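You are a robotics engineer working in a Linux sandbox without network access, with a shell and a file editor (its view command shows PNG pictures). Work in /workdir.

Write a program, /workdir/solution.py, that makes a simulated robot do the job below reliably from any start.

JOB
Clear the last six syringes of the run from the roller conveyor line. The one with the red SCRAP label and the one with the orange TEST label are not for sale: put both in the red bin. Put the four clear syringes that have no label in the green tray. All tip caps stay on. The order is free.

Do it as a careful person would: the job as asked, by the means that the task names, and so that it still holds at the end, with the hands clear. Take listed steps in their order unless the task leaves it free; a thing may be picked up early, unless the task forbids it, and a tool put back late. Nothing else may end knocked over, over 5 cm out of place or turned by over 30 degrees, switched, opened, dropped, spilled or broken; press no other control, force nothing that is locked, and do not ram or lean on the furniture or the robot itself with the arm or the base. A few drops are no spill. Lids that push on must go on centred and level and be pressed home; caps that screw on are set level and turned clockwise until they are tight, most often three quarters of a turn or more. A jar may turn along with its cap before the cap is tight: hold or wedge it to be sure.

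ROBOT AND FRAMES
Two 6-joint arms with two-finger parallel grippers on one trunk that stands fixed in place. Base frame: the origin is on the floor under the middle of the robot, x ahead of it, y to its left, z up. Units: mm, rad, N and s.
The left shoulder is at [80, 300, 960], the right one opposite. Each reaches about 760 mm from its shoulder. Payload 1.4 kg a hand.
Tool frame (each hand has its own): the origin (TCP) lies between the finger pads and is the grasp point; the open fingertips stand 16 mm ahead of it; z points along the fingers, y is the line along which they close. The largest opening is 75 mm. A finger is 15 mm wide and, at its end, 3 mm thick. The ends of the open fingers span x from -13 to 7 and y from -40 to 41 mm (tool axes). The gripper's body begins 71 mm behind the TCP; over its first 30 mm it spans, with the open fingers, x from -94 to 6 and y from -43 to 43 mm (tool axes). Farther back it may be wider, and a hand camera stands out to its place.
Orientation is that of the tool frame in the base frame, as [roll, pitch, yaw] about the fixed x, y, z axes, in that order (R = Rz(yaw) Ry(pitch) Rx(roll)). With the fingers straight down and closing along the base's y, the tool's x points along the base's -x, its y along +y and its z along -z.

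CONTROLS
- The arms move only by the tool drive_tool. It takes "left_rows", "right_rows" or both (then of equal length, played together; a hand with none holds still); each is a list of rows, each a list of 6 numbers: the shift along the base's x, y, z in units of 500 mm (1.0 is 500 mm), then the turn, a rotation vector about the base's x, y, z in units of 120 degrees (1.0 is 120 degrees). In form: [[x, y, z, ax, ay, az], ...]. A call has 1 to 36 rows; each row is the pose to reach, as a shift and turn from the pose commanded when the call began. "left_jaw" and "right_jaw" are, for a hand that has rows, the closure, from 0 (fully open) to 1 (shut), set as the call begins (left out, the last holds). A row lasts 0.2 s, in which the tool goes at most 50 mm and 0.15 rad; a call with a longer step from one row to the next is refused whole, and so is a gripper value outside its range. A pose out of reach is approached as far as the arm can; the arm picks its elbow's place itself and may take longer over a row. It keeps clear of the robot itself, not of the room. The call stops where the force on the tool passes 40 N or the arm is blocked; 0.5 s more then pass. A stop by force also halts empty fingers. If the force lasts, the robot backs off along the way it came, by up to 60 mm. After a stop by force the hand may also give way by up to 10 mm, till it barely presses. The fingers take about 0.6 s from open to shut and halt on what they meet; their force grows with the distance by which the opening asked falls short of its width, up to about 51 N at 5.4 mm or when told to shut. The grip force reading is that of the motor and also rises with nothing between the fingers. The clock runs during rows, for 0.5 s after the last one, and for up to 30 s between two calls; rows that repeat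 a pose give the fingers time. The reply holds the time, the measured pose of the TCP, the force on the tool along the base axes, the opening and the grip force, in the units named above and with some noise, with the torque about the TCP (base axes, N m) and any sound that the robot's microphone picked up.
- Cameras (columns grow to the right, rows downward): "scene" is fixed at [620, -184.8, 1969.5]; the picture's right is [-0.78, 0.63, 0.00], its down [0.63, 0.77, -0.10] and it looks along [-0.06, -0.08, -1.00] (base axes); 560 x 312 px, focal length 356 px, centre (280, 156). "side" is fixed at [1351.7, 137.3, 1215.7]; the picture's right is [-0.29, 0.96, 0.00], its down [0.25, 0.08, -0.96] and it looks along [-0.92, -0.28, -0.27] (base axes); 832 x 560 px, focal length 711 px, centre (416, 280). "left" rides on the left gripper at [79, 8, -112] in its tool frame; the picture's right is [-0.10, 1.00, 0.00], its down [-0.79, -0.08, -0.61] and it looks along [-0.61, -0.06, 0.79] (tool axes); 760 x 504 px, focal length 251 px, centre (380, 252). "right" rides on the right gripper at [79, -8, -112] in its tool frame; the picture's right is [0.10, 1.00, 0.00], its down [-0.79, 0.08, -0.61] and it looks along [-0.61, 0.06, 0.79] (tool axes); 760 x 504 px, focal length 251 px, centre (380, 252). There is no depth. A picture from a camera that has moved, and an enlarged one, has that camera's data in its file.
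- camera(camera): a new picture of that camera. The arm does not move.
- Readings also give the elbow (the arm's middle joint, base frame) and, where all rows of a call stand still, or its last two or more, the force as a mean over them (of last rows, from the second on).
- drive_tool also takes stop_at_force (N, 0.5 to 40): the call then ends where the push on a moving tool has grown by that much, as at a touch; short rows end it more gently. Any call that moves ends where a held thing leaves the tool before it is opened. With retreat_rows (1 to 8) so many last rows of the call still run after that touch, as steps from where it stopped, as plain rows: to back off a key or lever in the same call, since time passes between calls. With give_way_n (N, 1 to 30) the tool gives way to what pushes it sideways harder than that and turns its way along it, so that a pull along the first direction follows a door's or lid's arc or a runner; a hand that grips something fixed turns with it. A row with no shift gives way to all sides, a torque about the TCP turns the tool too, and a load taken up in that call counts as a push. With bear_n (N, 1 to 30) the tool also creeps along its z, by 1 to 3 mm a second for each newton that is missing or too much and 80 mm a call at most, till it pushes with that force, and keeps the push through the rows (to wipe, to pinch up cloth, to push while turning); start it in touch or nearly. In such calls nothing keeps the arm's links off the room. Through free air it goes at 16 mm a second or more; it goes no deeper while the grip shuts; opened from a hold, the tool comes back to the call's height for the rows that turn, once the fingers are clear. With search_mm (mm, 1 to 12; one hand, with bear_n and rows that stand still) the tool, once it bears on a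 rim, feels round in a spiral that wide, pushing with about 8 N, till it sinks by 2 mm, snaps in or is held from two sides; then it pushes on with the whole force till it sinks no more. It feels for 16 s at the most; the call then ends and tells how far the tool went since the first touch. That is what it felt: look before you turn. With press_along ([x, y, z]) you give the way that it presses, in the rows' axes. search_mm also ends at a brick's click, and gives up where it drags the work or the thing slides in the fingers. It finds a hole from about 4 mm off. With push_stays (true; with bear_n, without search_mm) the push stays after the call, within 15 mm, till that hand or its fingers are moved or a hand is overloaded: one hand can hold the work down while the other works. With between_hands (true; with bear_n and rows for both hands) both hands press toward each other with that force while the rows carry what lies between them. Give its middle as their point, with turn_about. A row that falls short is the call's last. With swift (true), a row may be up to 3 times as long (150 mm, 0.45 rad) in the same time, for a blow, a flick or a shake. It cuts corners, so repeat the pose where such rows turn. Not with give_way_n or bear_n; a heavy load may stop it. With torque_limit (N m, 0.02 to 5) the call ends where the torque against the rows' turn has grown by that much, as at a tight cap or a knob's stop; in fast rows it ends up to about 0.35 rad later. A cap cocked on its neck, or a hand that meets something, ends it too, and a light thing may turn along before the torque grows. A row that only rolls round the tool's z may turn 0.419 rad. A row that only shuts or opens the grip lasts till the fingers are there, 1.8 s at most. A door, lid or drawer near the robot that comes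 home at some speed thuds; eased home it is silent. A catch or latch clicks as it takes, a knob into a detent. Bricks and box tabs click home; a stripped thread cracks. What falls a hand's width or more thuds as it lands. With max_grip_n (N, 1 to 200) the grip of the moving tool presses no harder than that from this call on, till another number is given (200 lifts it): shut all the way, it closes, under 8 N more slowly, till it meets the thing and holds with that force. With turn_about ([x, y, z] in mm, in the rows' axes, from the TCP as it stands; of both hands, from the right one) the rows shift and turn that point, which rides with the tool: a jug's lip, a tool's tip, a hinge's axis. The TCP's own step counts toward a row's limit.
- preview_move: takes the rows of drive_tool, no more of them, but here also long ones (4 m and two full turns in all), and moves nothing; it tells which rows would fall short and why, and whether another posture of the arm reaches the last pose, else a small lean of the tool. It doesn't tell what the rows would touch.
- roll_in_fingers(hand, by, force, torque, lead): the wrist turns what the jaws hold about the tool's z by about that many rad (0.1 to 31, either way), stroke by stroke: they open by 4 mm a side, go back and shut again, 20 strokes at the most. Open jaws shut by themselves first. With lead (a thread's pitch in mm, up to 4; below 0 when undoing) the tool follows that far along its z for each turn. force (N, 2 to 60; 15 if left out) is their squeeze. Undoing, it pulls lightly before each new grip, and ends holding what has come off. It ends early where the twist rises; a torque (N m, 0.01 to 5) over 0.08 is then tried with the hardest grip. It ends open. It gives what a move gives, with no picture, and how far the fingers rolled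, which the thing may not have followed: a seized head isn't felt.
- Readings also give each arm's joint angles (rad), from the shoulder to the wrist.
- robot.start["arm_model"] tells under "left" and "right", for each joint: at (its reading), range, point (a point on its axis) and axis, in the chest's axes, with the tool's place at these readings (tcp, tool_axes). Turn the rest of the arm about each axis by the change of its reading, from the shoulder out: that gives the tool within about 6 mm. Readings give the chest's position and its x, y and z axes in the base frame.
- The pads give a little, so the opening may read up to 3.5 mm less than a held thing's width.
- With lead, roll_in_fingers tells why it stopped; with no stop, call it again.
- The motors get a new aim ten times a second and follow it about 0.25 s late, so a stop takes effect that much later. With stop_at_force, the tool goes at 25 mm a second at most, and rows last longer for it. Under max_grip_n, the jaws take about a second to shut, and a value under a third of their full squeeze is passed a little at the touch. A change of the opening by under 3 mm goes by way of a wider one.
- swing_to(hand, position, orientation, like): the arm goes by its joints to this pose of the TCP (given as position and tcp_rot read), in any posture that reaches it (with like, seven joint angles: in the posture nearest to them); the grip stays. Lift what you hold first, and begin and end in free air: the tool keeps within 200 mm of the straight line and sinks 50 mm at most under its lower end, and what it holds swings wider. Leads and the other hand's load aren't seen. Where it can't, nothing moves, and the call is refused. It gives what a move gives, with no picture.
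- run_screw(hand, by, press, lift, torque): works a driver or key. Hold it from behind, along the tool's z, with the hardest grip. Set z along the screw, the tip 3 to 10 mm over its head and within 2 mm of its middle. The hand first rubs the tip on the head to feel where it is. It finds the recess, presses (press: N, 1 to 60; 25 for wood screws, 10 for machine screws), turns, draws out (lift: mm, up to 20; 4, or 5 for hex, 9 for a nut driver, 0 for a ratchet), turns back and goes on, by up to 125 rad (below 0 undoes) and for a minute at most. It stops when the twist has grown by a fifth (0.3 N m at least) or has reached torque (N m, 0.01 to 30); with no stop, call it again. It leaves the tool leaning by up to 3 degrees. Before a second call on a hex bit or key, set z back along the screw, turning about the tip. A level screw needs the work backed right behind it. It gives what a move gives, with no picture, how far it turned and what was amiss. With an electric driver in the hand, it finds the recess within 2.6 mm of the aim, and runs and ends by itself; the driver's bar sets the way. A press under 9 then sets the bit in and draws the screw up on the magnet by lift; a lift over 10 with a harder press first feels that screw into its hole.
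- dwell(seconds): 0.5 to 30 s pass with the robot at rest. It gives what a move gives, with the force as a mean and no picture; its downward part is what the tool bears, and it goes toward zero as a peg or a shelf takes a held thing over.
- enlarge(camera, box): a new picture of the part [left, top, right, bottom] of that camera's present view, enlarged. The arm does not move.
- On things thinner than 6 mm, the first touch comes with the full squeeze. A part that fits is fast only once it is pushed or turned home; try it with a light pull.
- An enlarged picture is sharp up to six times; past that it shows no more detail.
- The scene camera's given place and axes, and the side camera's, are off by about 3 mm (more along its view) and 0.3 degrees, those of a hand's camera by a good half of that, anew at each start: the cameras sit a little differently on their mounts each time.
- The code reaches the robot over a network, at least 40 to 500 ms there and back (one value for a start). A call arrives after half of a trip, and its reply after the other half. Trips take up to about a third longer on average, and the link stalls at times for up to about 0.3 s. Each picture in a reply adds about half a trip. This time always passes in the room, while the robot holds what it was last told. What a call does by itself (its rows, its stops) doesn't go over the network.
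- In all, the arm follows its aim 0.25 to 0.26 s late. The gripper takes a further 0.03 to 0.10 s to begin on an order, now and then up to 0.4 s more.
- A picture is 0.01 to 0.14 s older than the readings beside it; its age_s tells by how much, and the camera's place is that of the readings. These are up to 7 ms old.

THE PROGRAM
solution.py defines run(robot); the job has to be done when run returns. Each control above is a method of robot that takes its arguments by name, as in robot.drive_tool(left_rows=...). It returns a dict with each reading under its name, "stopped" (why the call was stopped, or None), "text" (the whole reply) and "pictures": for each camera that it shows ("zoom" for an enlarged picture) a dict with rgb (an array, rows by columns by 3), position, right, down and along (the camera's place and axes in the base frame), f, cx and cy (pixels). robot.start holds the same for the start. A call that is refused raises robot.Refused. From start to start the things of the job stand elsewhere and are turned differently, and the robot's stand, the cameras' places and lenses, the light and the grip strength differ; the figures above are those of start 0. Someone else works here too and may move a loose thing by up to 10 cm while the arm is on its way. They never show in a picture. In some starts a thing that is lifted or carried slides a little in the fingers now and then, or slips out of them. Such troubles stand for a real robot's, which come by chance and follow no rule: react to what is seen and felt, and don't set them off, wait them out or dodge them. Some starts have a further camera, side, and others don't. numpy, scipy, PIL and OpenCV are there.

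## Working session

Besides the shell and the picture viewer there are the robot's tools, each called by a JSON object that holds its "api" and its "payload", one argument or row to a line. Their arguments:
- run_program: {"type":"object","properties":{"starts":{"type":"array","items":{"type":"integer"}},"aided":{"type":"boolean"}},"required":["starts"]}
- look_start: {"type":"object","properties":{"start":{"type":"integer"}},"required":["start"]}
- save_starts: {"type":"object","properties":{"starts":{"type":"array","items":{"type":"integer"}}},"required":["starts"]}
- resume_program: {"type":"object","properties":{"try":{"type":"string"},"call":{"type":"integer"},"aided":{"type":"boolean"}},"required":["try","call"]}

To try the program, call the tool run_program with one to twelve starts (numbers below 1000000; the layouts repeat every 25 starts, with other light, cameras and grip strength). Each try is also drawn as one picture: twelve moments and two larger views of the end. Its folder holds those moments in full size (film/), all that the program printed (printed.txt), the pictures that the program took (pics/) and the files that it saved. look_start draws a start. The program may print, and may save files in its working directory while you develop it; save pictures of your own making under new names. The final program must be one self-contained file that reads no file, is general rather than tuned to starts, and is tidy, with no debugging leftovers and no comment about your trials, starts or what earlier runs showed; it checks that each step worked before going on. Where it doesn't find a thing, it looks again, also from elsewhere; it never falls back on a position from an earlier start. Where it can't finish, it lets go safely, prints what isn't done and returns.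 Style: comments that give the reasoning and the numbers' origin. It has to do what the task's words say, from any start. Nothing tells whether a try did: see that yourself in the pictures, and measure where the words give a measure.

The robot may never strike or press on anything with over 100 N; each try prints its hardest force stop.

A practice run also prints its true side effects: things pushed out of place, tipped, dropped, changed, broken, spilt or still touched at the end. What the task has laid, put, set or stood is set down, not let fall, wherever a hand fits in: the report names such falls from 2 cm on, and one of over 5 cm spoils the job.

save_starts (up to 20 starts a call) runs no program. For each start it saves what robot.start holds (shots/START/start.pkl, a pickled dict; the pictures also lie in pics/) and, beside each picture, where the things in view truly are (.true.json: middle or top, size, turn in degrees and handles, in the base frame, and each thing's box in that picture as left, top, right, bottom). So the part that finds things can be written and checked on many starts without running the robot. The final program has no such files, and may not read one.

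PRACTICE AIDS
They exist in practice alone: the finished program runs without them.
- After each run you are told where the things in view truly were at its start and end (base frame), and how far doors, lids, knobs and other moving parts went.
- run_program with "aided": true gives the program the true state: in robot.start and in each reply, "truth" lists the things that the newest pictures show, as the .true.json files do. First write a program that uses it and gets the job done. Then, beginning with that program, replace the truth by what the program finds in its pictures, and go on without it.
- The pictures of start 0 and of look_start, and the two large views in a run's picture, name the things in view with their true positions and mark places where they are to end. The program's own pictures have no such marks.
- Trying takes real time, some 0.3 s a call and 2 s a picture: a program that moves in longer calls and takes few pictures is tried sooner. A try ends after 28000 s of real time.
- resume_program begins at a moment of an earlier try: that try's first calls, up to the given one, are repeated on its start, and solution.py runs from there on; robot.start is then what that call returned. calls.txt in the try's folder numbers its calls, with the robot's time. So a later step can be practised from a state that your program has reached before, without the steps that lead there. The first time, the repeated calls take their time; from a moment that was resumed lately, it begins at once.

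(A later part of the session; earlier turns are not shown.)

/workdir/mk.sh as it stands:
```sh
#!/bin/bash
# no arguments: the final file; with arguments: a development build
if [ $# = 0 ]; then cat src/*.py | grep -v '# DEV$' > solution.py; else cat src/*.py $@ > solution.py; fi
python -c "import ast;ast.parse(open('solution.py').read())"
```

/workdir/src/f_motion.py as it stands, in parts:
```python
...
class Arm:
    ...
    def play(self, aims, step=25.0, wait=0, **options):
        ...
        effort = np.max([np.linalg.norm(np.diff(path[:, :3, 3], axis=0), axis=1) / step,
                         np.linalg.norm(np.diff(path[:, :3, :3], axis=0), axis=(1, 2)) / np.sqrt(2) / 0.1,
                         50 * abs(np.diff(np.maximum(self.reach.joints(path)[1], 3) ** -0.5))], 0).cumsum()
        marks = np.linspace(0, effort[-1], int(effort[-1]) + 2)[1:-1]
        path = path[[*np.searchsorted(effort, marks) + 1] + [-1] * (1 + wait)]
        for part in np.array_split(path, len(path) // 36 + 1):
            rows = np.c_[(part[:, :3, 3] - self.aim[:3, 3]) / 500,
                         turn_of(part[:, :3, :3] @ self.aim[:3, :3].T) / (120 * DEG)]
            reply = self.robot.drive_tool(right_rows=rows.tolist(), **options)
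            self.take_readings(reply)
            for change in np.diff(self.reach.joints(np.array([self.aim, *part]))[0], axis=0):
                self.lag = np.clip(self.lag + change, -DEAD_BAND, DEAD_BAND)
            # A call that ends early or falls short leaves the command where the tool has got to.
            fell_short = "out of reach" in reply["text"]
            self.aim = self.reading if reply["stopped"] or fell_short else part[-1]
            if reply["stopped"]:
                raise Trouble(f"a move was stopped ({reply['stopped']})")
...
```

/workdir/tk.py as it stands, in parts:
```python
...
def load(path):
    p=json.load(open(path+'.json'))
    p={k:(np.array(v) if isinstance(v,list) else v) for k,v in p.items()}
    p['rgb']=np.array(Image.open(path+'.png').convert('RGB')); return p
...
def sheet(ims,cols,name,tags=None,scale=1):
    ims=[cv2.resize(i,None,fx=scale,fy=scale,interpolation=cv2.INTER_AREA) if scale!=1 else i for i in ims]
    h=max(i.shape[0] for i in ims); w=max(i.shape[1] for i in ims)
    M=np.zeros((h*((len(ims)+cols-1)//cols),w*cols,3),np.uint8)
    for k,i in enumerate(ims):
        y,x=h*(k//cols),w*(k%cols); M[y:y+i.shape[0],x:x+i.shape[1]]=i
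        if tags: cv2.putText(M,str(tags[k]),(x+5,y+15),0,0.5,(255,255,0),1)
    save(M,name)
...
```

{"api": "run_program", "payload": {
  "starts": [400,401,402,403,404,405,406,407,408,409,410,411]
}}

```text
start 400: the program ran to its end; ended at 311 s after 251 calls; force stops 0; side effects: none; picture: runs/026_start400/film.png
truly, at the start (base frame, mm): syringe middle [770.0, -316.0, 890.0], turned 45.0 degrees; syringe tray middle [683.0, -89.0, 872.0], turned 115.0 degrees; syringe middle [680.0, -405.0, 890.0], turned 45.0 degrees; syringe middle [634.0, -450.0, 890.0], turned 45.0 degrees; syringe middle [589.0, -495.0, 890.0], turned 45.0 degrees; test syringe middle [722.0, -357.0, 890.0], turned -135.0 degrees; reject bin middle [573.0, 42.0, 897.0], turned 135.0 degrees; scrap syringe middle [542.0, -537.0, 890.0], turned -135.0 degrees; sponge middle [530.0, 219.0, 876.0]; tip cap middle [543.0, -448.0, 891.0], turned 45.0 degrees; tip cap middle [495.0, -490.0, 890.0], turned -135.0 degrees; tip cap middle [587.0, -403.0, 891.0], turned 45.0 degrees; tip cap middle [633.0, -359.0, 891.0], turned 45.0 degrees; tip cap middle [675.0, -311.0, 890.0], turned -135.0 degrees; roller chain middle [641.0, -434.0, 879.0], slid to -0.0 (shut -4.0, open 36.0); syringe plunger middle [604.0, -510.0, 890.0], slid to 0.0 (shut 0.0, open 66.0)
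truly, at the end (base frame, mm): syringe middle [669.0, -36.0, 875.0], turned 117.0 degrees; syringe tray middle [683.0, -89.0, 872.0], turned 115.0 degrees; syringe middle [682.0, -64.0, 876.0], turned 110.0 degrees; syringe middle [695.0, -95.0, 877.0], turned 113.0 degrees; syringe middle [711.0, -125.0, 878.0], turned 115.0 degrees; test syringe middle [562.0, 75.0, 875.0], turned 124.0 degrees; reject bin middle [573.0, 42.0, 897.0], turned 135.0 degrees; scrap syringe middle [588.0, 49.0, 875.0], turned -46.0 degrees; sponge middle [530.0, 219.0, 876.0]; syringe plunger middle [577.0, 90.0, 876.0], slid to 0.0 (shut 0.0, open 66.0); tip cap middle [515.0, 28.0, 872.0], turned 124.0 degrees; syringe plunger middle [603.0, 64.0, 876.0], slid to 0.0 (shut 0.0, open 66.0); tip cap middle [541.0, 3.0, 872.0], turned -46.0 degrees; kitchen scale middle [746.0, 350.0, 869.0], turned 135.0 degrees; tip cap middle [610.0, -65.0, 873.0], turned 117.0 degrees; tip cap middle [622.0, -93.0, 873.0], turned 110.0 degrees
truly, parts that move: roller chain slides from -4 (shut) to 36 (open) mm: -0 at the start, -0 to -0 on the way, -0 at the end; syringe plunger slides from 0 (shut) to 66 (open) mm: 0 at the start, 0 to 0 on the way, 0 at the end; conveyor emergency stop slides from 0 (shut) to 8 (open) mm: 0 at the start, 0 to 0 on the way, 0 at the end
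Done: 4 of 4 syringes seen in the green tray.
Done: 2 of 2 syringes seen in the red bin.

start 401: the program ran to its end; ended at 312 s after 202 calls; force stops 0; side effects: none; picture: runs/026_start401/film.png
truly, at the start (base frame, mm): syringe middle [521.0, -568.0, 890.0], turned 0.0 degrees; syringe tray middle [636.0, -345.0, 870.0], turned 179.0 degrees; syringe middle [394.0, -567.0, 890.0], turned 0.0 degrees; syringe middle [331.0, -566.0, 890.0], turned 0.0 degrees; syringe middle [267.0, -567.0, 890.0], turned 0.0 degrees; test syringe middle [458.0, -563.0, 890.0], turned 180.0 degrees; reject bin middle [635.0, -175.0, 897.0], turned 90.0 degrees; scrap syringe middle [204.0, -563.0, 890.0], turned 180.0 degrees; syringe plunger middle [204.0, -584.0, 890.0], slid to -0.0 (shut 0.0, open 66.0); tip cap middle [203.0, -497.0, 890.0], turned 180.0 degrees; syringe plunger middle [267.0, -588.0, 890.0], slid to 0.0 (shut 0.0, open 66.0); tip cap middle [267.0, -501.0, 891.0], turned 0.0 degrees; syringe plunger middle [331.0, -587.0, 890.0], slid to 0.0 (shut 0.0, open 66.0); tip cap middle [331.0, -500.0, 891.0], turned 0.0 degrees; roller chain middle [346.0, -560.0, 879.0], slid to -0.0 (shut -4.0, open 36.0); syringe plunger middle [394.0, -588.0, 890.0], slid to -0.0 (shut 0.0, open 66.0)
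truly, at the end (base frame, mm): syringe middle [622.0, -330.0, 875.0], turned -179.0 degrees; syringe tray middle [635.0, -345.0, 870.0], turned 179.0 degrees; syringe middle [586.0, -333.0, 875.0], turned 174.0 degrees; syringe middle [657.0, -339.0, 875.0], turned 171.0 degrees; syringe middle [688.0, -356.0, 875.0], turned 0.0 degrees; test syringe middle [648.0, -156.0, 875.0], turned -79.0 degrees; reject bin middle [635.0, -175.0, 897.0], turned 90.0 degrees; scrap syringe middle [642.0, -202.0, 875.0], turned -85.0 degrees; tip cap middle [582.0, -148.0, 872.0], turned -78.0 degrees; tip cap middle [577.0, -210.0, 872.0], turned -85.0 degrees
truly, parts that move: syringe plunger slides from 0 (shut) to 66 (open) mm: -0 at the start, -0 to -0 on the way, 0 at the end; roller chain slides from -4 (shut) to 36 (open) mm: -0 at the start, -0 to -0 on the way, -0 at the end; speed dial turns from 0 (shut) to 100 (open) degrees: 50 at the start, 50 to 50 on the way, 50 at the end; conveyor emergency stop slides from 0 (shut) to 8 (open) mm: 0 at the start, 0 to 0 on the way, 0 at the end
Done: 4 of 4 syringes seen in the green tray.
Done: 2 of 2 syringes seen in the red bin.

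start 402: the program ran to its end; ended at 332 s after 201 calls; force stops 0; side effects: none; picture: runs/026_start402/film.png
truly, at the start (base frame, mm): syringe middle [471.0, -568.0, 890.0], turned 0.0 degrees; syringe tray middle [585.0, -330.0, 870.0], turned 90.0 degrees; syringe middle [344.0, -567.0, 890.0], turned 0.0 degrees; syringe middle [281.0, -566.0, 890.0], turned 0.0 degrees; syringe middle [217.0, -567.0, 890.0], turned 0.0 degrees; test syringe middle [408.0, -563.0, 890.0], turned 180.0 degrees; reject bin middle [570.0, -168.0, 897.0], turned 79.0 degrees; scrap syringe middle [154.0, -563.0, 890.0], turned 180.0 degrees; syringe plunger middle [154.0, -584.0, 890.0], slid to -0.0 (shut 0.0, open 66.0); tip cap middle [153.0, -497.0, 890.0], turned 180.0 degrees; syringe plunger middle [217.0, -588.0, 890.0], slid to 0.0 (shut 0.0, open 66.0); tip cap middle [217.0, -501.0, 891.0], turned 0.0 degrees; syringe plunger middle [281.0, -587.0, 890.0], slid to 0.0 (shut 0.0, open 66.0); tip cap middle [281.0, -500.0, 891.0], turned 0.0 degrees; roller chain middle [296.0, -560.0, 879.0], slid to -0.0 (shut -4.0, open 36.0); syringe plunger middle [344.0, -588.0, 890.0], slid to -0.0 (shut 0.0, open 66.0)
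truly, at the end (base frame, mm): syringe middle [593.0, -307.0, 875.0], turned 92.0 degrees; syringe tray middle [585.0, -329.0, 870.0], turned 90.0 degrees; syringe middle [594.0, -347.0, 875.0], turned 88.0 degrees; syringe middle [593.0, -380.0, 875.0], turned 88.0 degrees; syringe middle [591.0, -279.0, 875.0], turned 91.0 degrees; test syringe middle [589.0, -140.0, 875.0], turned -98.0 degrees; reject bin middle [570.0, -168.0, 897.0], turned 79.0 degrees; scrap syringe middle [576.0, -200.0, 875.0], turned -94.0 degrees; tip cap middle [512.0, -184.0, 872.0], turned -94.0 degrees; tip cap middle [525.0, -128.0, 872.0], turned -98.0 degrees; tip cap middle [525.0, -279.0, 872.0], turned 91.0 degrees; tip cap middle [527.0, -308.0, 872.0], turned 92.0 degrees; sponge middle [680.0, -20.0, 876.0]; syringe plunger middle [596.0, -205.0, 876.0], slid to -0.0 (shut 0.0, open 66.0); syringe plunger middle [610.0, -143.0, 876.0], slid to -0.0 (shut 0.0, open 66.0); tip cap middle [528.0, -347.0, 872.0], turned 88.0 degrees
truly, parts that move: syringe plunger slides from 0 (shut) to 66 (open) mm: -0 at the start, -0 to -0 on the way, -0 at the end; roller chain slides from -4 (shut) to 36 (open) mm: -0 at the start, -0 to -0 on the way, -0 at the end; speed dial turns from 0 (shut) to 100 (open) degrees: 50 at the start, 50 to 50 on the way, 50 at the end
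Done: 4 of 4 syringes seen in the green tray.
Done: 2 of 2 syringes seen in the red bin.

start 403: the program ran to its end; ended at 335 s after 250 calls; force stops 0; side effects: none; picture: runs/026_start403/film.png
truly, at the start (base frame, mm): syringe middle [521.0, -568.0, 890.0], turned 0.0 degrees; syringe tray middle [622.0, -354.0, 872.0], turned -80.0 degrees; syringe middle [394.0, -567.0, 890.0], turned 0.0 degrees; syringe middle [331.0, -566.0, 890.0], turned 0.0 degrees; syringe middle [267.0, -567.0, 890.0], turned 0.0 degrees; test syringe middle [458.0, -563.0, 890.0], turned 180.0 degrees; reject bin middle [614.0, -161.0, 897.0], turned -86.0 degrees; scrap syringe middle [204.0, -563.0, 890.0], turned 180.0 degrees; tip cap middle [203.0, -497.0, 890.0], turned 180.0 degrees; syringe plunger middle [204.0, -584.0, 890.0], slid to -0.0 (shut 0.0, open 66.0); tip cap middle [267.0, -501.0, 891.0], turned 0.0 degrees; syringe plunger middle [267.0, -588.0, 890.0], slid to 0.0 (shut 0.0, open 66.0); tip cap middle [331.0, -500.0, 891.0], turned 0.0 degrees; syringe plunger middle [331.0, -587.0, 890.0], slid to 0.0 (shut 0.0, open 66.0); roller chain middle [346.0, -560.0, 879.0], slid to -0.0 (shut -4.0, open 36.0); tip cap middle [394.0, -501.0, 891.0], turned 0.0 degrees
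truly, at the end (base frame, mm): syringe middle [635.0, -364.0, 877.0], turned 100.0 degrees; syringe tray middle [622.0, -355.0, 872.0], turned -80.0 degrees; syringe middle [628.0, -331.0, 876.0], turned 97.0 degrees; syringe middle [636.0, -399.0, 878.0], turned 93.0 degrees; syringe middle [620.0, -299.0, 875.0], turned 100.0 degrees; test syringe middle [628.0, -131.0, 875.0], turned -82.0 degrees; reject bin middle [614.0, -161.0, 897.0], turned -86.0 degrees; scrap syringe middle [627.0, -169.0, 875.0], turned -87.0 degrees; tip cap middle [562.0, -136.0, 872.0], turned -82.0 degrees; tip cap middle [561.0, -173.0, 872.0], turned -87.0 degrees; tip cap middle [555.0, -310.0, 873.0], turned 100.0 degrees; tip cap middle [563.0, -343.0, 873.0], turned 97.0 degrees
truly, parts that move: syringe plunger slides from 0 (shut) to 66 (open) mm: -0 at the start, -0 to -0 on the way, -0 at the end; roller chain slides from -4 (shut) to 36 (open) mm: -0 at the start, -0 to -0 on the way, -0 at the end; speed dial turns from 0 (shut) to 100 (open) degrees: 50 at the start, 50 to 50 on the way, 50 at the end; conveyor emergency stop slides from 0 (shut) to 8 (open) mm: 0 at the start, 0 to 0 on the way, 0 at the end
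Backing off, since a syringe is in its place after all.
Backing off, since a syringe is in its place after all.
Backing off, since a syringe is not where it was.
Done: 4 of 4 syringes seen in the green tray.
Done: 2 of 2 syringes seen in the red bin.

start 404: the program ran to its end; ended at 269 s after 200 calls; force stops 0; side effects: none; picture: runs/026_start404/film.png
truly, at the start (base frame, mm): syringe middle [521.0, -568.0, 890.0], turned 0.0 degrees; syringe tray middle [616.0, -343.0, 872.0], turned 68.0 degrees; syringe middle [394.0, -567.0, 890.0], turned 0.0 degrees; syringe middle [331.0, -566.0, 890.0], turned 0.0 degrees; syringe middle [267.0, -567.0, 890.0], turned 0.0 degrees; test syringe middle [458.0, -563.0, 890.0], turned 180.0 degrees; reject bin middle [704.0, -154.0, 897.0], turned 92.0 degrees; scrap syringe middle [204.0, -563.0, 890.0], turned 180.0 degrees; syringe plunger middle [204.0, -584.0, 890.0], slid to -0.0 (shut 0.0, open 66.0); tip cap middle [203.0, -497.0, 890.0], turned 180.0 degrees; tip cap middle [267.0, -501.0, 891.0], turned 0.0 degrees; syringe plunger middle [267.0, -588.0, 890.0], slid to 0.0 (shut 0.0, open 66.0); syringe plunger middle [331.0, -587.0, 890.0], slid to 0.0 (shut 0.0, open 66.0); tip cap middle [331.0, -500.0, 891.0], turned 0.0 degrees; roller chain middle [346.0, -560.0, 879.0], slid to -0.0 (shut -4.0, open 36.0); tip cap middle [394.0, -501.0, 891.0], turned 0.0 degrees
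truly, at the end (base frame, mm): syringe middle [635.0, -326.0, 876.0], turned 68.0 degrees; syringe tray middle [616.0, -343.0, 872.0], turned 68.0 degrees; syringe middle [620.0, -356.0, 877.0], turned 64.0 degrees; syringe middle [606.0, -387.0, 877.0], turned 66.0 degrees; syringe middle [646.0, -294.0, 875.0], turned 66.0 degrees; test syringe middle [717.0, -136.0, 875.0], turned -92.0 degrees; reject bin middle [704.0, -154.0, 897.0], turned 92.0 degrees; scrap syringe middle [704.0, -179.0, 875.0], turned 55.0 degrees; tip cap middle [586.0, -266.0, 873.0], turned 66.0 degrees; tip cap middle [574.0, -301.0, 873.0], turned 68.0 degrees; tip cap middle [559.0, -331.0, 874.0], turned 64.0 degrees; tip cap middle [545.0, -362.0, 875.0], turned 66.0 degrees
truly, parts that move: syringe plunger slides from 0 (shut) to 66 (open) mm: -0 at the start, -0 to -0 on the way, -0 at the end; roller chain slides from -4 (shut) to 36 (open) mm: -0 at the start, -0 to -0 on the way, -0 at the end; conveyor emergency stop slides from 0 (shut) to 8 (open) mm: 0 at the start, 0 to 0 on the way, 0 at the end; speed dial turns from 0 (shut) to 100 (open) degrees: 50 at the start, 50 to 50 on the way, 50 at the end
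Done: 4 of 4 syringes seen in the green tray.
Done: 2 of 2 syringes seen in the red bin.

start 405: the program ran to its end; ended at 336 s after 205 calls; force stops 0; side effects: none; picture: runs/026_start405/film.png
truly, at the start (base frame, mm): syringe middle [521.0, -568.0, 890.0], turned 0.0 degrees; syringe tray middle [608.0, -349.0, 870.0], turned -97.0 degrees; syringe middle [394.0, -567.0, 890.0], turned 0.0 degrees; syringe middle [331.0, -566.0, 890.0], turned 0.0 degrees; syringe middle [267.0, -567.0, 890.0], turned 0.0 degrees; test syringe middle [458.0, -563.0, 890.0], turned 180.0 degrees; reject bin middle [635.0, -175.0, 897.0], turned 90.0 degrees; scrap syringe middle [204.0, -563.0, 890.0], turned 180.0 degrees; syringe plunger middle [204.0, -584.0, 890.0], slid to -0.0 (shut 0.0, open 66.0); tip cap middle [203.0, -497.0, 890.0], turned 180.0 degrees; syringe plunger middle [267.0, -588.0, 890.0], slid to 0.0 (shut 0.0, open 66.0); tip cap middle [267.0, -501.0, 891.0], turned 0.0 degrees; syringe plunger middle [331.0, -587.0, 890.0], slid to 0.0 (shut 0.0, open 66.0); tip cap middle [331.0, -500.0, 891.0], turned 0.0 degrees; roller chain middle [346.0, -560.0, 879.0], slid to -0.0 (shut -4.0, open 36.0); syringe plunger middle [394.0, -588.0, 890.0], slid to -0.0 (shut 0.0, open 66.0)
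truly, at the end (base frame, mm): syringe middle [621.0, -333.0, 875.0], turned 84.0 degrees; syringe tray middle [609.0, -350.0, 870.0], turned -97.0 degrees; syringe middle [617.0, -363.0, 875.0], turned 79.0 degrees; syringe middle [622.0, -302.0, 875.0], turned 80.0 degrees; syringe middle [611.0, -401.0, 875.0], turned 81.0 degrees; test syringe middle [646.0, -142.0, 875.0], turned -87.0 degrees; reject bin middle [635.0, -175.0, 897.0], turned 90.0 degrees; scrap syringe middle [648.0, -175.0, 875.0], turned -96.0 degrees; tip cap middle [580.0, -143.0, 872.0], turned -87.0 degrees; tip cap middle [582.0, -168.0, 872.0], turned -96.0 degrees; tip cap middle [556.0, -294.0, 872.0], turned 80.0 degrees; tip cap middle [556.0, -325.0, 872.0], turned 84.0 degrees
truly, parts that move: syringe plunger slides from 0 (shut) to 66 (open) mm: -0 at the start, -0 to -0 on the way, -0 at the end; roller chain slides from -4 (shut) to 36 (open) mm: -0 at the start, -0 to -0 on the way, -0 at the end; conveyor emergency stop slides from 0 (shut) to 8 (open) mm: 0 at the start, 0 to 0 on the way, 0 at the end; speed dial turns from 0 (shut) to 100 (open) degrees: 50 at the start, 50 to 50 on the way, 50 at the end
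Done: 4 of 4 syringes seen in the green tray.
Done: 2 of 2 syringes seen in the red bin.

start 406: the program ran to its end; ended at 301 s after 210 calls; force stops 1, the hardest at 40 N; side effects: none; picture: runs/026_start406/film.png
truly, at the start (base frame, mm): syringe middle [471.0, -568.0, 890.0], turned 0.0 degrees; syringe tray middle [568.0, -341.0, 870.0], turned 2.0 degrees; syringe middle [344.0, -567.0, 890.0], turned 0.0 degrees; syringe middle [281.0, -566.0, 890.0], turned 0.0 degrees; syringe middle [217.0, -567.0, 890.0], turned 0.0 degrees; test syringe middle [408.0, -563.0, 890.0], turned 180.0 degrees; reject bin middle [585.0, -175.0, 897.0], turned 90.0 degrees; scrap syringe middle [154.0, -563.0, 890.0], turned 180.0 degrees; tip cap middle [153.0, -497.0, 890.0], turned 180.0 degrees; syringe plunger middle [154.0, -584.0, 890.0], slid to -0.0 (shut 0.0, open 66.0); tip cap middle [217.0, -501.0, 891.0], turned 0.0 degrees; syringe plunger middle [217.0, -588.0, 890.0], slid to 0.0 (shut 0.0, open 66.0); tip cap middle [281.0, -500.0, 891.0], turned 0.0 degrees; syringe plunger middle [281.0, -587.0, 890.0], slid to 0.0 (shut 0.0, open 66.0); roller chain middle [296.0, -560.0, 879.0], slid to -0.0 (shut -4.0, open 36.0); tip cap middle [344.0, -501.0, 891.0], turned 0.0 degrees
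truly, at the end (base frame, mm): syringe middle [548.0, -349.0, 875.0], turned 5.0 degrees; syringe tray middle [568.0, -341.0, 870.0], turned 2.0 degrees; syringe middle [591.0, -349.0, 875.0], turned -3.0 degrees; syringe middle [515.0, -331.0, 875.0], turned 28.0 degrees; syringe middle [615.0, -331.0, 875.0], turned -179.0 degrees; test syringe middle [601.0, -151.0, 875.0], turned -89.0 degrees; reject bin middle [585.0, -175.0, 897.0], turned 90.0 degrees; scrap syringe middle [598.0, -195.0, 875.0], turned -97.0 degrees; tip cap middle [535.0, -150.0, 872.0], turned -89.0 degrees; tip cap middle [533.0, -187.0, 872.0], turned -97.0 degrees; syringe plunger middle [514.0, -310.0, 876.0], slid to 0.0 (shut 0.0, open 66.0); tip cap middle [548.0, -283.0, 872.0], turned 5.0 degrees; sponge middle [680.0, -20.0, 876.0]; tip cap middle [586.0, -283.0, 872.0], turned -3.0 degrees; syringe plunger middle [622.0, -151.0, 876.0], slid to -0.0 (shut 0.0, open 66.0); syringe plunger middle [619.0, -198.0, 876.0], slid to -0.0 (shut 0.0, open 66.0)
truly, parts that move: syringe plunger slides from 0 (shut) to 66 (open) mm: -0 at the start, -0 to -0 on the way, -0 at the end; roller chain slides from -4 (shut) to 36 (open) mm: -0 at the start, -0 to -0 on the way, -0 at the end; conveyor emergency stop slides from 0 (shut) to 8 (open) mm: 0 at the start, 0 to 0 on the way, 0 at the end; speed dial turns from 0 (shut) to 100 (open) degrees: 50 at the start, 50 to 50 on the way, 50 at the end
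Backing off, since a move was stopped (stopped in row 3 (right hand): the force on the tool passed its limit at 40 N (the readings are from after the stop); the commanded pose is now the measured one).
Done: 4 of 4 syringes seen in the green tray.
Done: 2 of 2 syringes seen in the red bin.

start 407: the program ran to its end; ended at 279 s after 198 calls; force stops 0; side effects: none; picture: runs/026_start407/film.png
truly, at the start (base frame, mm): syringe middle [471.0, -568.0, 890.0], turned 0.0 degrees; syringe tray middle [585.0, -330.0, 870.0], turned 90.0 degrees; syringe middle [344.0, -567.0, 890.0], turned 0.0 degrees; syringe middle [281.0, -566.0, 890.0], turned 0.0 degrees; syringe middle [217.0, -567.0, 890.0], turned 0.0 degrees; test syringe middle [408.0, -563.0, 890.0], turned 180.0 degrees; reject bin middle [567.0, -170.0, 897.0], turned 98.0 degrees; scrap syringe middle [154.0, -563.0, 890.0], turned 180.0 degrees; tip cap middle [153.0, -497.0, 890.0], turned 180.0 degrees; syringe plunger middle [154.0, -584.0, 890.0], slid to -0.0 (shut 0.0, open 66.0); tip cap middle [217.0, -501.0, 891.0], turned 0.0 degrees; syringe plunger middle [217.0, -588.0, 890.0], slid to 0.0 (shut 0.0, open 66.0); tip cap middle [281.0, -500.0, 891.0], turned 0.0 degrees; syringe plunger middle [281.0, -587.0, 890.0], slid to 0.0 (shut 0.0, open 66.0); roller chain middle [296.0, -560.0, 879.0], slid to -0.0 (shut -4.0, open 36.0); tip cap middle [344.0, -501.0, 891.0], turned 0.0 degrees
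truly, at the end (base frame, mm): syringe middle [592.0, -315.0, 875.0], turned 92.0 degrees; syringe tray middle [586.0, -332.0, 870.0], turned 90.0 degrees; syringe middle [593.0, -346.0, 875.0], turned 87.0 degrees; syringe middle [591.0, -381.0, 875.0], turned 66.0 degrees; syringe middle [597.0, -278.0, 875.0], turned 91.0 degrees; test syringe middle [573.0, -147.0, 875.0], turned -80.0 degrees; reject bin middle [567.0, -170.0, 897.0], turned 98.0 degrees; scrap syringe middle [580.0, -180.0, 875.0], turned -81.0 degrees; tip cap middle [508.0, -156.0, 872.0], turned -80.0 degrees; tip cap middle [515.0, -192.0, 872.0], turned -81.0 degrees; tip cap middle [531.0, -278.0, 872.0], turned 91.0 degrees; tip cap middle [526.0, -314.0, 872.0], turned 92.0 degrees; syringe plunger middle [594.0, -144.0, 876.0], slid to -0.0 (shut 0.0, open 66.0); tip cap middle [527.0, -347.0, 872.0], turned 87.0 degrees; syringe plunger middle [600.0, -177.0, 876.0], slid to 0.0 (shut 0.0, open 66.0); sponge middle [680.0, -20.0, 876.0]
truly, parts that move: syringe plunger slides from 0 (shut) to 66 (open) mm: -0 at the start, -0 to -0 on the way, 0 at the end; roller chain slides from -4 (shut) to 36 (open) mm: -0 at the start, -0 to -0 on the way, -0 at the end; conveyor emergency stop slides from 0 (shut) to 8 (open) mm: 0 at the start, 0 to 0 on the way, 0 at the end; speed dial turns from 0 (shut) to 100 (open) degrees: 50 at the start, 50 to 50 on the way, 50 at the end
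Done: 4 of 4 syringes seen in the green tray.
Done: 2 of 2 syringes seen in the red bin.

start 408: the program ran to its end; ended at 329 s after 197 calls; force stops 0; side effects: none; picture: runs/026_start408/film.png
truly, at the start (base frame, mm): syringe middle [521.0, -568.0, 890.0], turned 0.0 degrees; syringe tray middle [613.0, -341.0, 870.0], turned 106.0 degrees; syringe middle [394.0, -567.0, 890.0], turned 0.0 degrees; syringe middle [331.0, -566.0, 890.0], turned 0.0 degrees; syringe middle [267.0, -567.0, 890.0], turned 0.0 degrees; test syringe middle [458.0, -563.0, 890.0], turned 180.0 degrees; reject bin middle [635.0, -175.0, 897.0], turned 90.0 degrees; scrap syringe middle [204.0, -563.0, 890.0], turned 180.0 degrees; tip cap middle [203.0, -497.0, 890.0], turned 180.0 degrees; syringe plunger middle [204.0, -584.0, 890.0], slid to -0.0 (shut 0.0, open 66.0); tip cap middle [267.0, -501.0, 891.0], turned 0.0 degrees; syringe plunger middle [267.0, -588.0, 890.0], slid to 0.0 (shut 0.0, open 66.0); tip cap middle [331.0, -500.0, 891.0], turned 0.0 degrees; syringe plunger middle [331.0, -587.0, 890.0], slid to 0.0 (shut 0.0, open 66.0); roller chain middle [346.0, -560.0, 879.0], slid to -0.0 (shut -4.0, open 36.0); tip cap middle [394.0, -501.0, 891.0], turned 0.0 degrees
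truly, at the end (base frame, mm): syringe middle [625.0, -354.0, 875.0], turned 108.0 degrees; syringe tray middle [613.0, -341.0, 870.0], turned 106.0 degrees; syringe middle [617.0, -315.0, 875.0], turned 100.0 degrees; syringe middle [637.0, -389.0, 875.0], turned 105.0 degrees; syringe middle [610.0, -289.0, 875.0], turned 107.0 degrees; test syringe middle [647.0, -169.0, 875.0], turned -87.0 degrees; reject bin middle [635.0, -175.0, 897.0], turned 90.0 degrees; scrap syringe middle [652.0, -201.0, 875.0], turned -90.0 degrees; tip cap middle [581.0, -168.0, 872.0], turned -87.0 degrees; tip cap middle [586.0, -204.0, 872.0], turned -90.0 degrees; tip cap middle [547.0, -308.0, 872.0], turned 107.0 degrees; tip cap middle [553.0, -334.0, 872.0], turned 100.0 degrees
truly, parts that move: syringe plunger slides from 0 (shut) to 66 (open) mm: -0 at the start, -0 to -0 on the way, -0 at the end; roller chain slides from -4 (shut) to 36 (open) mm: -0 at the start, -0 to -0 on the way, -0 at the end; speed dial turns from 0 (shut) to 100 (open) degrees: 50 at the start, 50 to 50 on the way, 50 at the end; conveyor emergency stop slides from 0 (shut) to 8 (open) mm: 0 at the start, 0 to 0 on the way, 0 at the end
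Done: 4 of 4 syringes seen in the green tray.
Done: 2 of 2 syringes seen in the red bin.

start 409: the program ran to its end; ended at 324 s after 205 calls; force stops 0; side effects: none; picture: runs/026_start409/film.png
truly, at the start (base frame, mm): syringe middle [521.0, -618.0, 890.0], turned 0.0 degrees; syringe tray middle [619.0, -377.0, 870.0], turned -109.0 degrees; syringe middle [394.0, -617.0, 890.0], turned 0.0 degrees; syringe middle [331.0, -616.0, 890.0], turned 0.0 degrees; syringe middle [267.0, -617.0, 890.0], turned 0.0 degrees; test syringe middle [458.0, -613.0, 890.0], turned 180.0 degrees; reject bin middle [599.0, -142.0, 897.0], turned -176.0 degrees; scrap syringe middle [204.0, -613.0, 890.0], turned 180.0 degrees; tip cap middle [203.0, -547.0, 890.0], turned 180.0 degrees; syringe plunger middle [204.0, -634.0, 890.0], slid to -0.0 (shut 0.0, open 66.0); tip cap middle [267.0, -551.0, 891.0], turned 0.0 degrees; syringe plunger middle [267.0, -638.0, 890.0], slid to 0.0 (shut 0.0, open 66.0); tip cap middle [331.0, -550.0, 891.0], turned 0.0 degrees; syringe plunger middle [331.0, -637.0, 890.0], slid to 0.0 (shut 0.0, open 66.0); roller chain middle [346.0, -610.0, 879.0], slid to -0.0 (shut -4.0, open 36.0); tip cap middle [394.0, -551.0, 891.0], turned 0.0 degrees
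truly, at the end (base frame, mm): syringe middle [633.0, -364.0, 875.0], turned 72.0 degrees; syringe tray middle [618.0, -379.0, 870.0], turned -109.0 degrees; syringe middle [620.0, -400.0, 875.0], turned 69.0 degrees; syringe middle [610.0, -431.0, 875.0], turned 70.0 degrees; syringe middle [644.0, -337.0, 875.0], turned 73.0 degrees; test syringe middle [624.0, -132.0, 875.0], turned 4.0 degrees; reject bin middle [599.0, -142.0, 897.0], turned -176.0 degrees; scrap syringe middle [605.0, -150.0, 875.0], turned -171.0 degrees; tip cap middle [594.0, -85.0, 872.0], turned -171.0 degrees; syringe plunger middle [609.0, -171.0, 876.0], slid to 0.0 (shut 0.0, open 66.0); syringe plunger middle [622.0, -111.0, 876.0], slid to -0.0 (shut 0.0, open 66.0); tip cap middle [581.0, -315.0, 872.0], turned 73.0 degrees; tip cap middle [629.0, -198.0, 872.0], turned 4.0 degrees; tip cap middle [570.0, -343.0, 872.0], turned 72.0 degrees
truly, parts that move: syringe plunger slides from 0 (shut) to 66 (open) mm: -0 at the start, -0 to -0 on the way, -0 at the end; roller chain slides from -4 (shut) to 36 (open) mm: -0 at the start, -0 to -0 on the way, -0 at the end; conveyor emergency stop slides from 0 (shut) to 8 (open) mm: 0 at the start, 0 to 0 on the way, 0 at the end; speed dial turns from 0 (shut) to 100 (open) degrees: 50 at the start, 50 to 50 on the way, 50 at the end
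Done: 4 of 4 syringes seen in the green tray.
Done: 2 of 2 syringes seen in the red bin.

start 410: the program ran to its end; ended at 275 s after 204 calls; force stops 0; side effects: none; picture: runs/026_start410/film.png
truly, at the start (base frame, mm): syringe middle [521.0, -568.0, 890.0], turned 0.0 degrees; syringe tray middle [621.0, -348.0, 872.0], turned -178.0 degrees; syringe middle [394.0, -567.0, 890.0], turned 0.0 degrees; syringe middle [331.0, -566.0, 890.0], turned 0.0 degrees; syringe middle [267.0, -567.0, 890.0], turned 0.0 degrees; test syringe middle [458.0, -563.0, 890.0], turned 180.0 degrees; reject bin middle [626.0, -175.0, 897.0], turned -91.0 degrees; scrap syringe middle [204.0, -563.0, 890.0], turned 180.0 degrees; tip cap middle [203.0, -497.0, 890.0], turned 180.0 degrees; syringe plunger middle [204.0, -584.0, 890.0], slid to -0.0 (shut 0.0, open 66.0); tip cap middle [267.0, -501.0, 891.0], turned 0.0 degrees; syringe plunger middle [267.0, -588.0, 890.0], slid to 0.0 (shut 0.0, open 66.0); tip cap middle [331.0, -500.0, 891.0], turned 0.0 degrees; syringe plunger middle [331.0, -587.0, 890.0], slid to 0.0 (shut 0.0, open 66.0); roller chain middle [346.0, -560.0, 879.0], slid to -0.0 (shut -4.0, open 36.0); tip cap middle [394.0, -501.0, 891.0], turned 0.0 degrees
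truly, at the end (base frame, mm): syringe middle [609.0, -335.0, 876.0], turned -178.0 degrees; syringe tray middle [621.0, -348.0, 872.0], turned -178.0 degrees; syringe middle [573.0, -337.0, 876.0], turned 179.0 degrees; syringe middle [668.0, -354.0, 877.0], turned 1.0 degrees; syringe middle [640.0, -353.0, 876.0], turned 7.0 degrees; test syringe middle [639.0, -167.0, 875.0], turned -89.0 degrees; reject bin middle [626.0, -175.0, 897.0], turned -91.0 degrees; scrap syringe middle [637.0, -204.0, 875.0], turned -92.0 degrees; tip cap middle [573.0, -165.0, 872.0], turned -89.0 degrees; tip cap middle [571.0, -204.0, 872.0], turned -92.0 degrees; syringe plunger middle [572.0, -316.0, 877.0], slid to 0.0 (shut 0.0, open 66.0)
truly, parts that move: syringe plunger slides from 0 (shut) to 66 (open) mm: -0 at the start, -0 to -0 on the way, 0 at the end; roller chain slides from -4 (shut) to 36 (open) mm: -0 at the start, -0 to -0 on the way, -0 at the end; conveyor emergency stop slides from 0 (shut) to 8 (open) mm: 0 at the start, 0 to 0 on the way, 0 at the end; speed dial turns from 0 (shut) to 100 (open) degrees: 50 at the start, 50 to 50 on the way, 50 at the end
Done: 4 of 4 syringes seen in the green tray.
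Done: 2 of 2 syringes seen in the red bin.

start 411: the program ran to its end; ended at 281 s after 197 calls; force stops 0; side effects: none; picture: runs/026_start411/film.png
truly, at the start (base frame, mm): syringe middle [471.0, -618.0, 890.0], turned 0.0 degrees; syringe tray middle [576.0, -397.0, 870.0], turned -81.0 degrees; syringe middle [344.0, -617.0, 890.0], turned 0.0 degrees; syringe middle [281.0, -616.0, 890.0], turned 0.0 degrees; syringe middle [217.0, -617.0, 890.0], turned 0.0 degrees; test syringe middle [408.0, -613.0, 890.0], turned 180.0 degrees; reject bin middle [533.0, -199.0, 897.0], turned 5.0 degrees; scrap syringe middle [154.0, -613.0, 890.0], turned 180.0 degrees; tip cap middle [153.0, -547.0, 890.0], turned 180.0 degrees; tip cap middle [217.0, -551.0, 891.0], turned 0.0 degrees; syringe plunger middle [154.0, -634.0, 890.0], slid to -0.0 (shut 0.0, open 66.0); syringe plunger middle [217.0, -638.0, 890.0], slid to 0.0 (shut 0.0, open 66.0); tip cap middle [281.0, -550.0, 891.0], turned 0.0 degrees; syringe plunger middle [281.0, -637.0, 890.0], slid to 0.0 (shut 0.0, open 66.0); roller chain middle [296.0, -610.0, 879.0], slid to -0.0 (shut -4.0, open 36.0); tip cap middle [344.0, -551.0, 891.0], turned 0.0 degrees
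truly, at the end (base frame, mm): syringe middle [590.0, -407.0, 875.0], turned 101.0 degrees; syringe tray middle [576.0, -395.0, 870.0], turned -81.0 degrees; syringe middle [583.0, -375.0, 875.0], turned 97.0 degrees; syringe middle [576.0, -347.0, 875.0], turned 93.0 degrees; syringe middle [593.0, -439.0, 875.0], turned 100.0 degrees; test syringe middle [562.0, -184.0, 875.0], turned 7.0 degrees; reject bin middle [533.0, -199.0, 897.0], turned 5.0 degrees; scrap syringe middle [527.0, -187.0, 875.0], turned 5.0 degrees; syringe plunger middle [524.0, -166.0, 876.0], slid to 0.0 (shut 0.0, open 66.0); syringe plunger middle [560.0, -163.0, 876.0], slid to -0.0 (shut 0.0, open 66.0); tip cap middle [535.0, -253.0, 872.0], turned 4.0 degrees; tip cap middle [568.0, -250.0, 872.0], turned 7.0 degrees; tip cap middle [510.0, -357.0, 872.0], turned 93.0 degrees; tip cap middle [518.0, -387.0, 872.0], turned 97.0 degrees
truly, parts that move: syringe plunger slides from 0 (shut) to 66 (open) mm: -0 at the start, -0 to -0 on the way, -0 at the end; roller chain slides from -4 (shut) to 36 (open) mm: -0 at the start, -0 to -0 on the way, -0 at the end; conveyor emergency stop slides from 0 (shut) to 8 (open) mm: 0 at the start, 0 to 0 on the way, 0 at the end; speed dial turns from 0 (shut) to 100 (open) degrees: 50 at the start, 50 to 50 on the way, 50 at the end
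Done: 4 of 4 syringes seen in the green tray.
Done: 2 of 2 syringes seen in the red bin.
```

```bash
cd /workdir; ls runs/026_start406 runs/026_start406/pics | head -40; grep -n -i -B6 -A6 'stopped' runs/026_start406/calls.txt | cut -c1-220 | head -40
```

```text
runs/026_start406:
calls.txt
film
film.png
pics
printed.txt
solution.py

runs/026_start406/pics:
000_left.json
000_left.png
000_right.json
000_right.png
000_scene.json
000_scene.png
000_side.json
000_side.png
002_scene.json
002_scene.png
003_zoom.json
003_zoom.png
004_zoom.json
004_zoom.png
005_zoom.json
005_zoom.png
006_zoom.json
006_zoom.png
007_zoom.json
007_zoom.png
008_zoom.json
008_zoom.png
009_zoom.json
009_zoom.png
010_zoom.json
010_zoom.png
011_zoom.json
011_zoom.png
014_right.json
014_right.png
017_right.json
```

```bash
cd /workdir; ./mk.sh dev.py; echo ok
```

```text
ok
```

{"api": "run_program", "payload": {
  "starts": [406,403],
  "aided": true
}}

```text
start 406: the program ran to its end; ended at 269 s after 189 calls; force stops 0; side effects: none; picture: runs/027_start406/film.png
truly, at the start (base frame, mm): syringe middle [471.0, -568.0, 890.0], turned 0.0 degrees; syringe tray middle [568.0, -341.0, 870.0], turned 2.0 degrees; syringe middle [344.0, -567.0, 890.0], turned 0.0 degrees; syringe middle [281.0, -566.0, 890.0], turned 0.0 degrees; syringe middle [217.0, -567.0, 890.0], turned 0.0 degrees; test syringe middle [408.0, -563.0, 890.0], turned 180.0 degrees; reject bin middle [585.0, -175.0, 897.0], turned 90.0 degrees; scrap syringe middle [154.0, -563.0, 890.0], turned 180.0 degrees; tip cap middle [153.0, -497.0, 890.0], turned 180.0 degrees; syringe plunger middle [154.0, -584.0, 890.0], slid to -0.0 (shut 0.0, open 66.0); tip cap middle [217.0, -501.0, 891.0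], turned 0.0 degrees; syringe plunger middle [217.0, -588.0, 890.0], slid to 0.0 (shut 0.0, open 66.0); tip cap middle [281.0, -500.0, 891.0], turned 0.0 degrees; syringe plunger middle [281.0, -587.0, 890.0], slid to 0.0 (shut 0.0, open 66.0); roller chain middle [296.0, -560.0, 879.0], slid to -0.0 (shut -4.0, open 36.0); tip cap middle [344.0, -501.0, 891.0], turned 0.0 degrees
truly, at the end (base frame, mm): syringe middle [554.0, -349.0, 875.0], turned 3.0 degrees; syringe tray middle [568.0, -341.0, 870.0], turned 2.0 degrees; syringe middle [517.0, -350.0, 875.0], turned 0.0 degrees; syringe middle [584.0, -331.0, 875.0], turned 166.0 degrees; syringe middle [615.0, -348.0, 875.0], turned 9.0 degrees; test syringe middle [601.0, -153.0, 875.0], turned -89.0 degrees; reject bin middle [585.0, -175.0, 897.0], turned 90.0 degrees; scrap syringe middle [598.0, -192.0, 875.0], turned -96.0 degrees; tip cap middle [535.0, -151.0, 872.0], turned -89.0 degrees; tip cap middle [532.0, -185.0, 872.0], turned -96.0 degrees; tip cap middle [516.0, -284.0, 872.0], turned 0.0 degrees; tip cap middle [551.0, -283.0, 872.0], turned 3.0 degrees; syringe plunger middle [518.0, -371.0, 876.0], slid to 0.0 (shut 0.0, open 66.0); sponge middle [680.0, -20.0, 876.0]; syringe plunger middle [622.0, -153.0, 876.0], slid to -0.0 (shut 0.0, open 66.0); syringe plunger middle [618.0, -194.0, 876.0], slid to -0.0 (shut 0.0, open 66.0)
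truly, parts that move: syringe plunger slides from 0 (shut) to 66 (open) mm: -0 at the start, -0 to -0 on the way, -0 at the end; roller chain slides from -4 (shut) to 36 (open) mm: -0 at the start, -0 to -0 on the way, -0 at the end; conveyor emergency stop slides from 0 (shut) to 8 (open) mm: 0 at the start, 0 to 0 on the way, 0 at the end; speed dial turns from 0 (shut) to 100 (open) degrees: 50 at the start, 50 to 50 on the way, 50 at the end
Done: 4 of 4 syringes seen in the green tray.
Done: 2 of 2 syringes seen in the red bin.

start 403: the program ran to its end; ended at 262 s after 185 calls; force stops 0; side effects: none; picture: runs/027_start403/film.png
truly, at the start (base frame, mm): syringe middle [521.0, -568.0, 890.0], turned 0.0 degrees; syringe tray middle [622.0, -354.0, 872.0], turned -80.0 degrees; syringe middle [394.0, -567.0, 890.0], turned 0.0 degrees; syringe middle [331.0, -566.0, 890.0], turned 0.0 degrees; syringe middle [267.0, -567.0, 890.0], turned 0.0 degrees; test syringe middle [458.0, -563.0, 890.0], turned 180.0 degrees; reject bin middle [614.0, -161.0, 897.0], turned -86.0 degrees; scrap syringe middle [204.0, -563.0, 890.0], turned 180.0 degrees; tip cap middle [203.0, -497.0, 890.0], turned 180.0 degrees; syringe plunger middle [204.0, -584.0, 890.0], slid to -0.0 (shut 0.0, open 66.0); tip cap middle [267.0, -501.0, 891.0], turned 0.0 degrees; syringe plunger middle [267.0, -588.0, 890.0], slid to 0.0 (shut 0.0, open 66.0); tip cap middle [331.0, -500.0, 891.0], turned 0.0 degrees; syringe plunger middle [331.0, -587.0, 890.0], slid to 0.0 (shut 0.0, open 66.0); roller chain middle [346.0, -560.0, 879.0], slid to -0.0 (shut -4.0, open 36.0); tip cap middle [394.0, -501.0, 891.0], turned 0.0 degrees
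truly, at the end (base frame, mm): syringe middle [636.0, -362.0, 877.0], turned 101.0 degrees; syringe tray middle [622.0, -354.0, 872.0], turned -80.0 degrees; syringe middle [620.0, -299.0, 876.0], turned 96.0 degrees; syringe middle [626.0, -329.0, 876.0], turned 94.0 degrees; syringe middle [641.0, -396.0, 877.0], turned 101.0 degrees; test syringe middle [627.0, -124.0, 875.0], turned -84.0 degrees; reject bin middle [614.0, -161.0, 897.0], turned -85.0 degrees; scrap syringe middle [630.0, -159.0, 875.0], turned -85.0 degrees; tip cap middle [561.0, -131.0, 872.0], turned -84.0 degrees; tip cap middle [564.0, -166.0, 872.0], turned -85.0 degrees; tip cap middle [555.0, -310.0, 873.0], turned 96.0 degrees; tip cap middle [561.0, -342.0, 874.0], turned 94.0 degrees; syringe plunger middle [648.0, -122.0, 876.0], slid to -0.0 (shut 0.0, open 66.0)
truly, parts that move: syringe plunger slides from 0 (shut) to 66 (open) mm: -0 at the start, -0 to -0 on the way, -0 at the end; roller chain slides from -4 (shut) to 36 (open) mm: -0 at the start, -0 to -0 on the way, -0 at the end; speed dial turns from 0 (shut) to 100 (open) degrees: 50 at the start, 50 to 50 on the way, 50 at the end; conveyor emergency stop slides from 0 (shut) to 8 (open) mm: 0 at the start, 0 to 0 on the way, 0 at the end
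Done: 4 of 4 syringes seen in the green tray.
Done: 2 of 2 syringes seen in the red bin.
```

```bash
cd /workdir; ./mk.sh; head -3 runs/026_start406/calls.txt | cut -c1-300; cat runs/026_start406/calls.txt | cut -c1-70 | grep -v enlarge | awk '{printf "%s | ", $0}' | sed 's/  */ /g; s/drive_tool/D/g; s/right_rows//g' | cut -c1-5200; echo; ls runs/026_start406/pics | grep 'right.png' | tr '\n' ' '
```

```text
1 4.9 s drive_tool
2 5.0 s camera
3 5.2 s enlarge
1 4.9 s D | 2 5.0 s camera | 12 18.0 s D | 13 18.1 s camera | 14 19.2 s D | 15 20.2 s D | 16 20.4 s camera | 17 22.0 s D | 18 23.6 s D | 19 26.1 s D | 20 27.7 s D | 21 27.8 s camera | 22 30.9 s D | 23 35.2 s D | 24 35.3 s camera | 25 36.8 s D | 26 38.0 s D | 27 38.2 s camera | 28 39.6 s D | 29 40.9 s D | 30 42.3 s D | 31 43.5 s D | 32 44.6 s D | 33 45.8 s D | 34 47.2 s D | 35 49.1 s D | 36 51.7 s D | 37 55.8 s D | 38 55.9 s camera | 45 65.5 s D | 46 65.6 s camera | 47 66.9 s D | 48 67.9 s D | 49 68.0 s camera | 50 69.6 s D | 51 70.7 s D | 52 72.6 s D | 53 74.6 s D | 54 81.3 s D | 55 81.4 s camera | 62 90.8 s D | 63 91.0 s camera | 64 92.3 s D | 65 93.3 s D | 66 93.5 s camera | 67 94.9 s D | 68 96.7 s D | 69 99.2 s D | 70 100.6 s D | 71 100.7 s camera | 72 102.5 s D | 73 105.1 s D | 74 105.3 s camera | 75 107.0 s D | 76 108.2 s D | 77 108.3 s camera | 78 109.5 s D | 79 110.7 s D | 80 112.0 s D | 81 113.8 s D | 82 115.5 s D | 83 121.3 s D | 84 121.5 s camera | 91 130.4 s D | 92 130.5 s camera | 93 131.6 s D | 94 132.8 s D | 95 132.9 s camera | 96 134.3 s D | 97 136.2 s D | 98 138.4 s D | 99 140.1 s D | 100 140.2 s camera | 101 143.3 s D | 102 146.0 s D | 103 146.1 s camera | 104 147.5 s D | 105 148.7 s D | 106 148.8 s camera | 107 150.0 s D | 108 151.1 s D | 109 152.1 s D | 110 154.0 s D | 111 155.4 s D | 112 161.5 s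 D | 113 161.6 s camera | 120 170.6 s D | 121 170.7 s camera | 122 171.8 s D | 123 173.0 s D | 124 173.1 s camera | 125 174.5 s D | 126 176.4 s D | 127 178.8 s D | 128 180.5 s D | 129 180.6 s camera | 130 184.1 s D | 131 191.4 s D | 132 191.5 s camera | 133 192.9 s D | 134 193.9 s D | 135 194.1 s camera | 136 195.2 s D | 137 196.5 s D | 138 197.5 s D | 139 199.3 s D | 140 200.8 s D | 141 204.6 s D | 142 204.8 s camera | 149 213.8 s D | 150 213.9 s camera | 151 215.1 s D | 152 216.3 s D | 153 216.4 s camera | 154 217.8 s D | 155 219.7 s D | 156 222.1 s D | 157 223.8 s D | 158 223.9 s camera | 159 228.0 s D | 160 235.1 s D | 161 235.2 s camera | 162 236.6 s D | 163 237.8 s D | 164 238.0 s camera | 165 239.2 s D | 166 240.2 s D | 167 241.2 s D | 168 243.1 s D | 169 244.5 s D | 170 249.4 s D | 171 249.5 s camera | 178 260.3 s D | 179 260.4 s camera | 180 261.5 s D | 181 262.6 s D | 182 262.7 s camera | 183 264.1 s D | 184 265.7 s D | 185 268.1 s D | 186 269.8 s D | 187 269.9 s camera | 188 274.8 s D | 189 279.1 s D | 190 279.2 s camera | 191 280.7 s D | 192 281.7 s D | 193 281.9 s camera | 194 283.3 s D | 195 284.5 s D | 196 285.8 s D | 197 287.0 s D | 198 288.2 s D | 199 289.7 s D | 200 290.9 s D | 201 292.8 s D | 202 295.4 s D | 203 299.6 s D | 204 299.8 s camera | 

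000_right.png 014_right.png 017_right.png 023_right.png 027_right.png 031_right.png 054_right.png 057_right.png 074_right.png 077_right.png 083_right.png 087_right.png 091_right.png 108_right.png 111_right.png 117_right.png 121_right.png 124_right.png 141_right.png 144_right.png 150_right.png 154_right.png 157_right.png 173_right.png 177_right.png 182_right.png 186_right.png 189_right.png 205_right.png 208_right.png 214_right.png 218_right.png 221_right.png 
```

```bash
cd /workdir; ls runs/026_start406/pics | grep png | sed -n 15,48p | tr '\n' ' '; python - <<'E'
import json,cv2,numpy as np
from tk import *
d='runs/026_start406/pics/'
ims=[cv2.imread(d+'%03d_right.png'%k)[...,::-1] for k in (54,57,74,77)]
sheet(ims,2,'a',scale=0.85)
for k in (14,17,54,57,74,77): 
    j=json.load(open(d+'%03d_right.json'%k)); print(k,j['position'],j['along'])
E
```

```text
014_right.png 017_right.png 023_right.png 027_right.png 031_right.png 045_scene.png 046_zoom.png 047_zoom.png 048_zoom.png 049_zoom.png 050_zoom.png 051_zoom.png 054_right.png 057_right.png 065_scene.png 066_zoom.png 067_zoom.png 068_zoom.png 069_zoom.png 070_zoom.png 071_zoom.png 074_right.png 077_right.png 083_right.png 087_right.png 091_right.png 099_scene.png 100_zoom.png 101_zoom.png 102_zoom.png 103_zoom.png 104_zoom.png 105_zoom.png 108_right.png 14 [398.6, -417.8, 1011.6] [0.0664, -0.9218, -0.3819]
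17 [392.7, -426.6, 988.3] [0.0911, -0.9342, -0.3449]
54 [455.4, -459.3, 1029.3] [0.1083, -0.8845, -0.4538]
57 [454.2, -460.5, 1002.9] [0.1049, -0.8884, -0.4469]
74 [451.8, -459.7, 1028.6] [0.1137, -0.8859, -0.4496]
77 [456.0, -459.4, 999.4] [0.0986, -0.8867, -0.4517]
```

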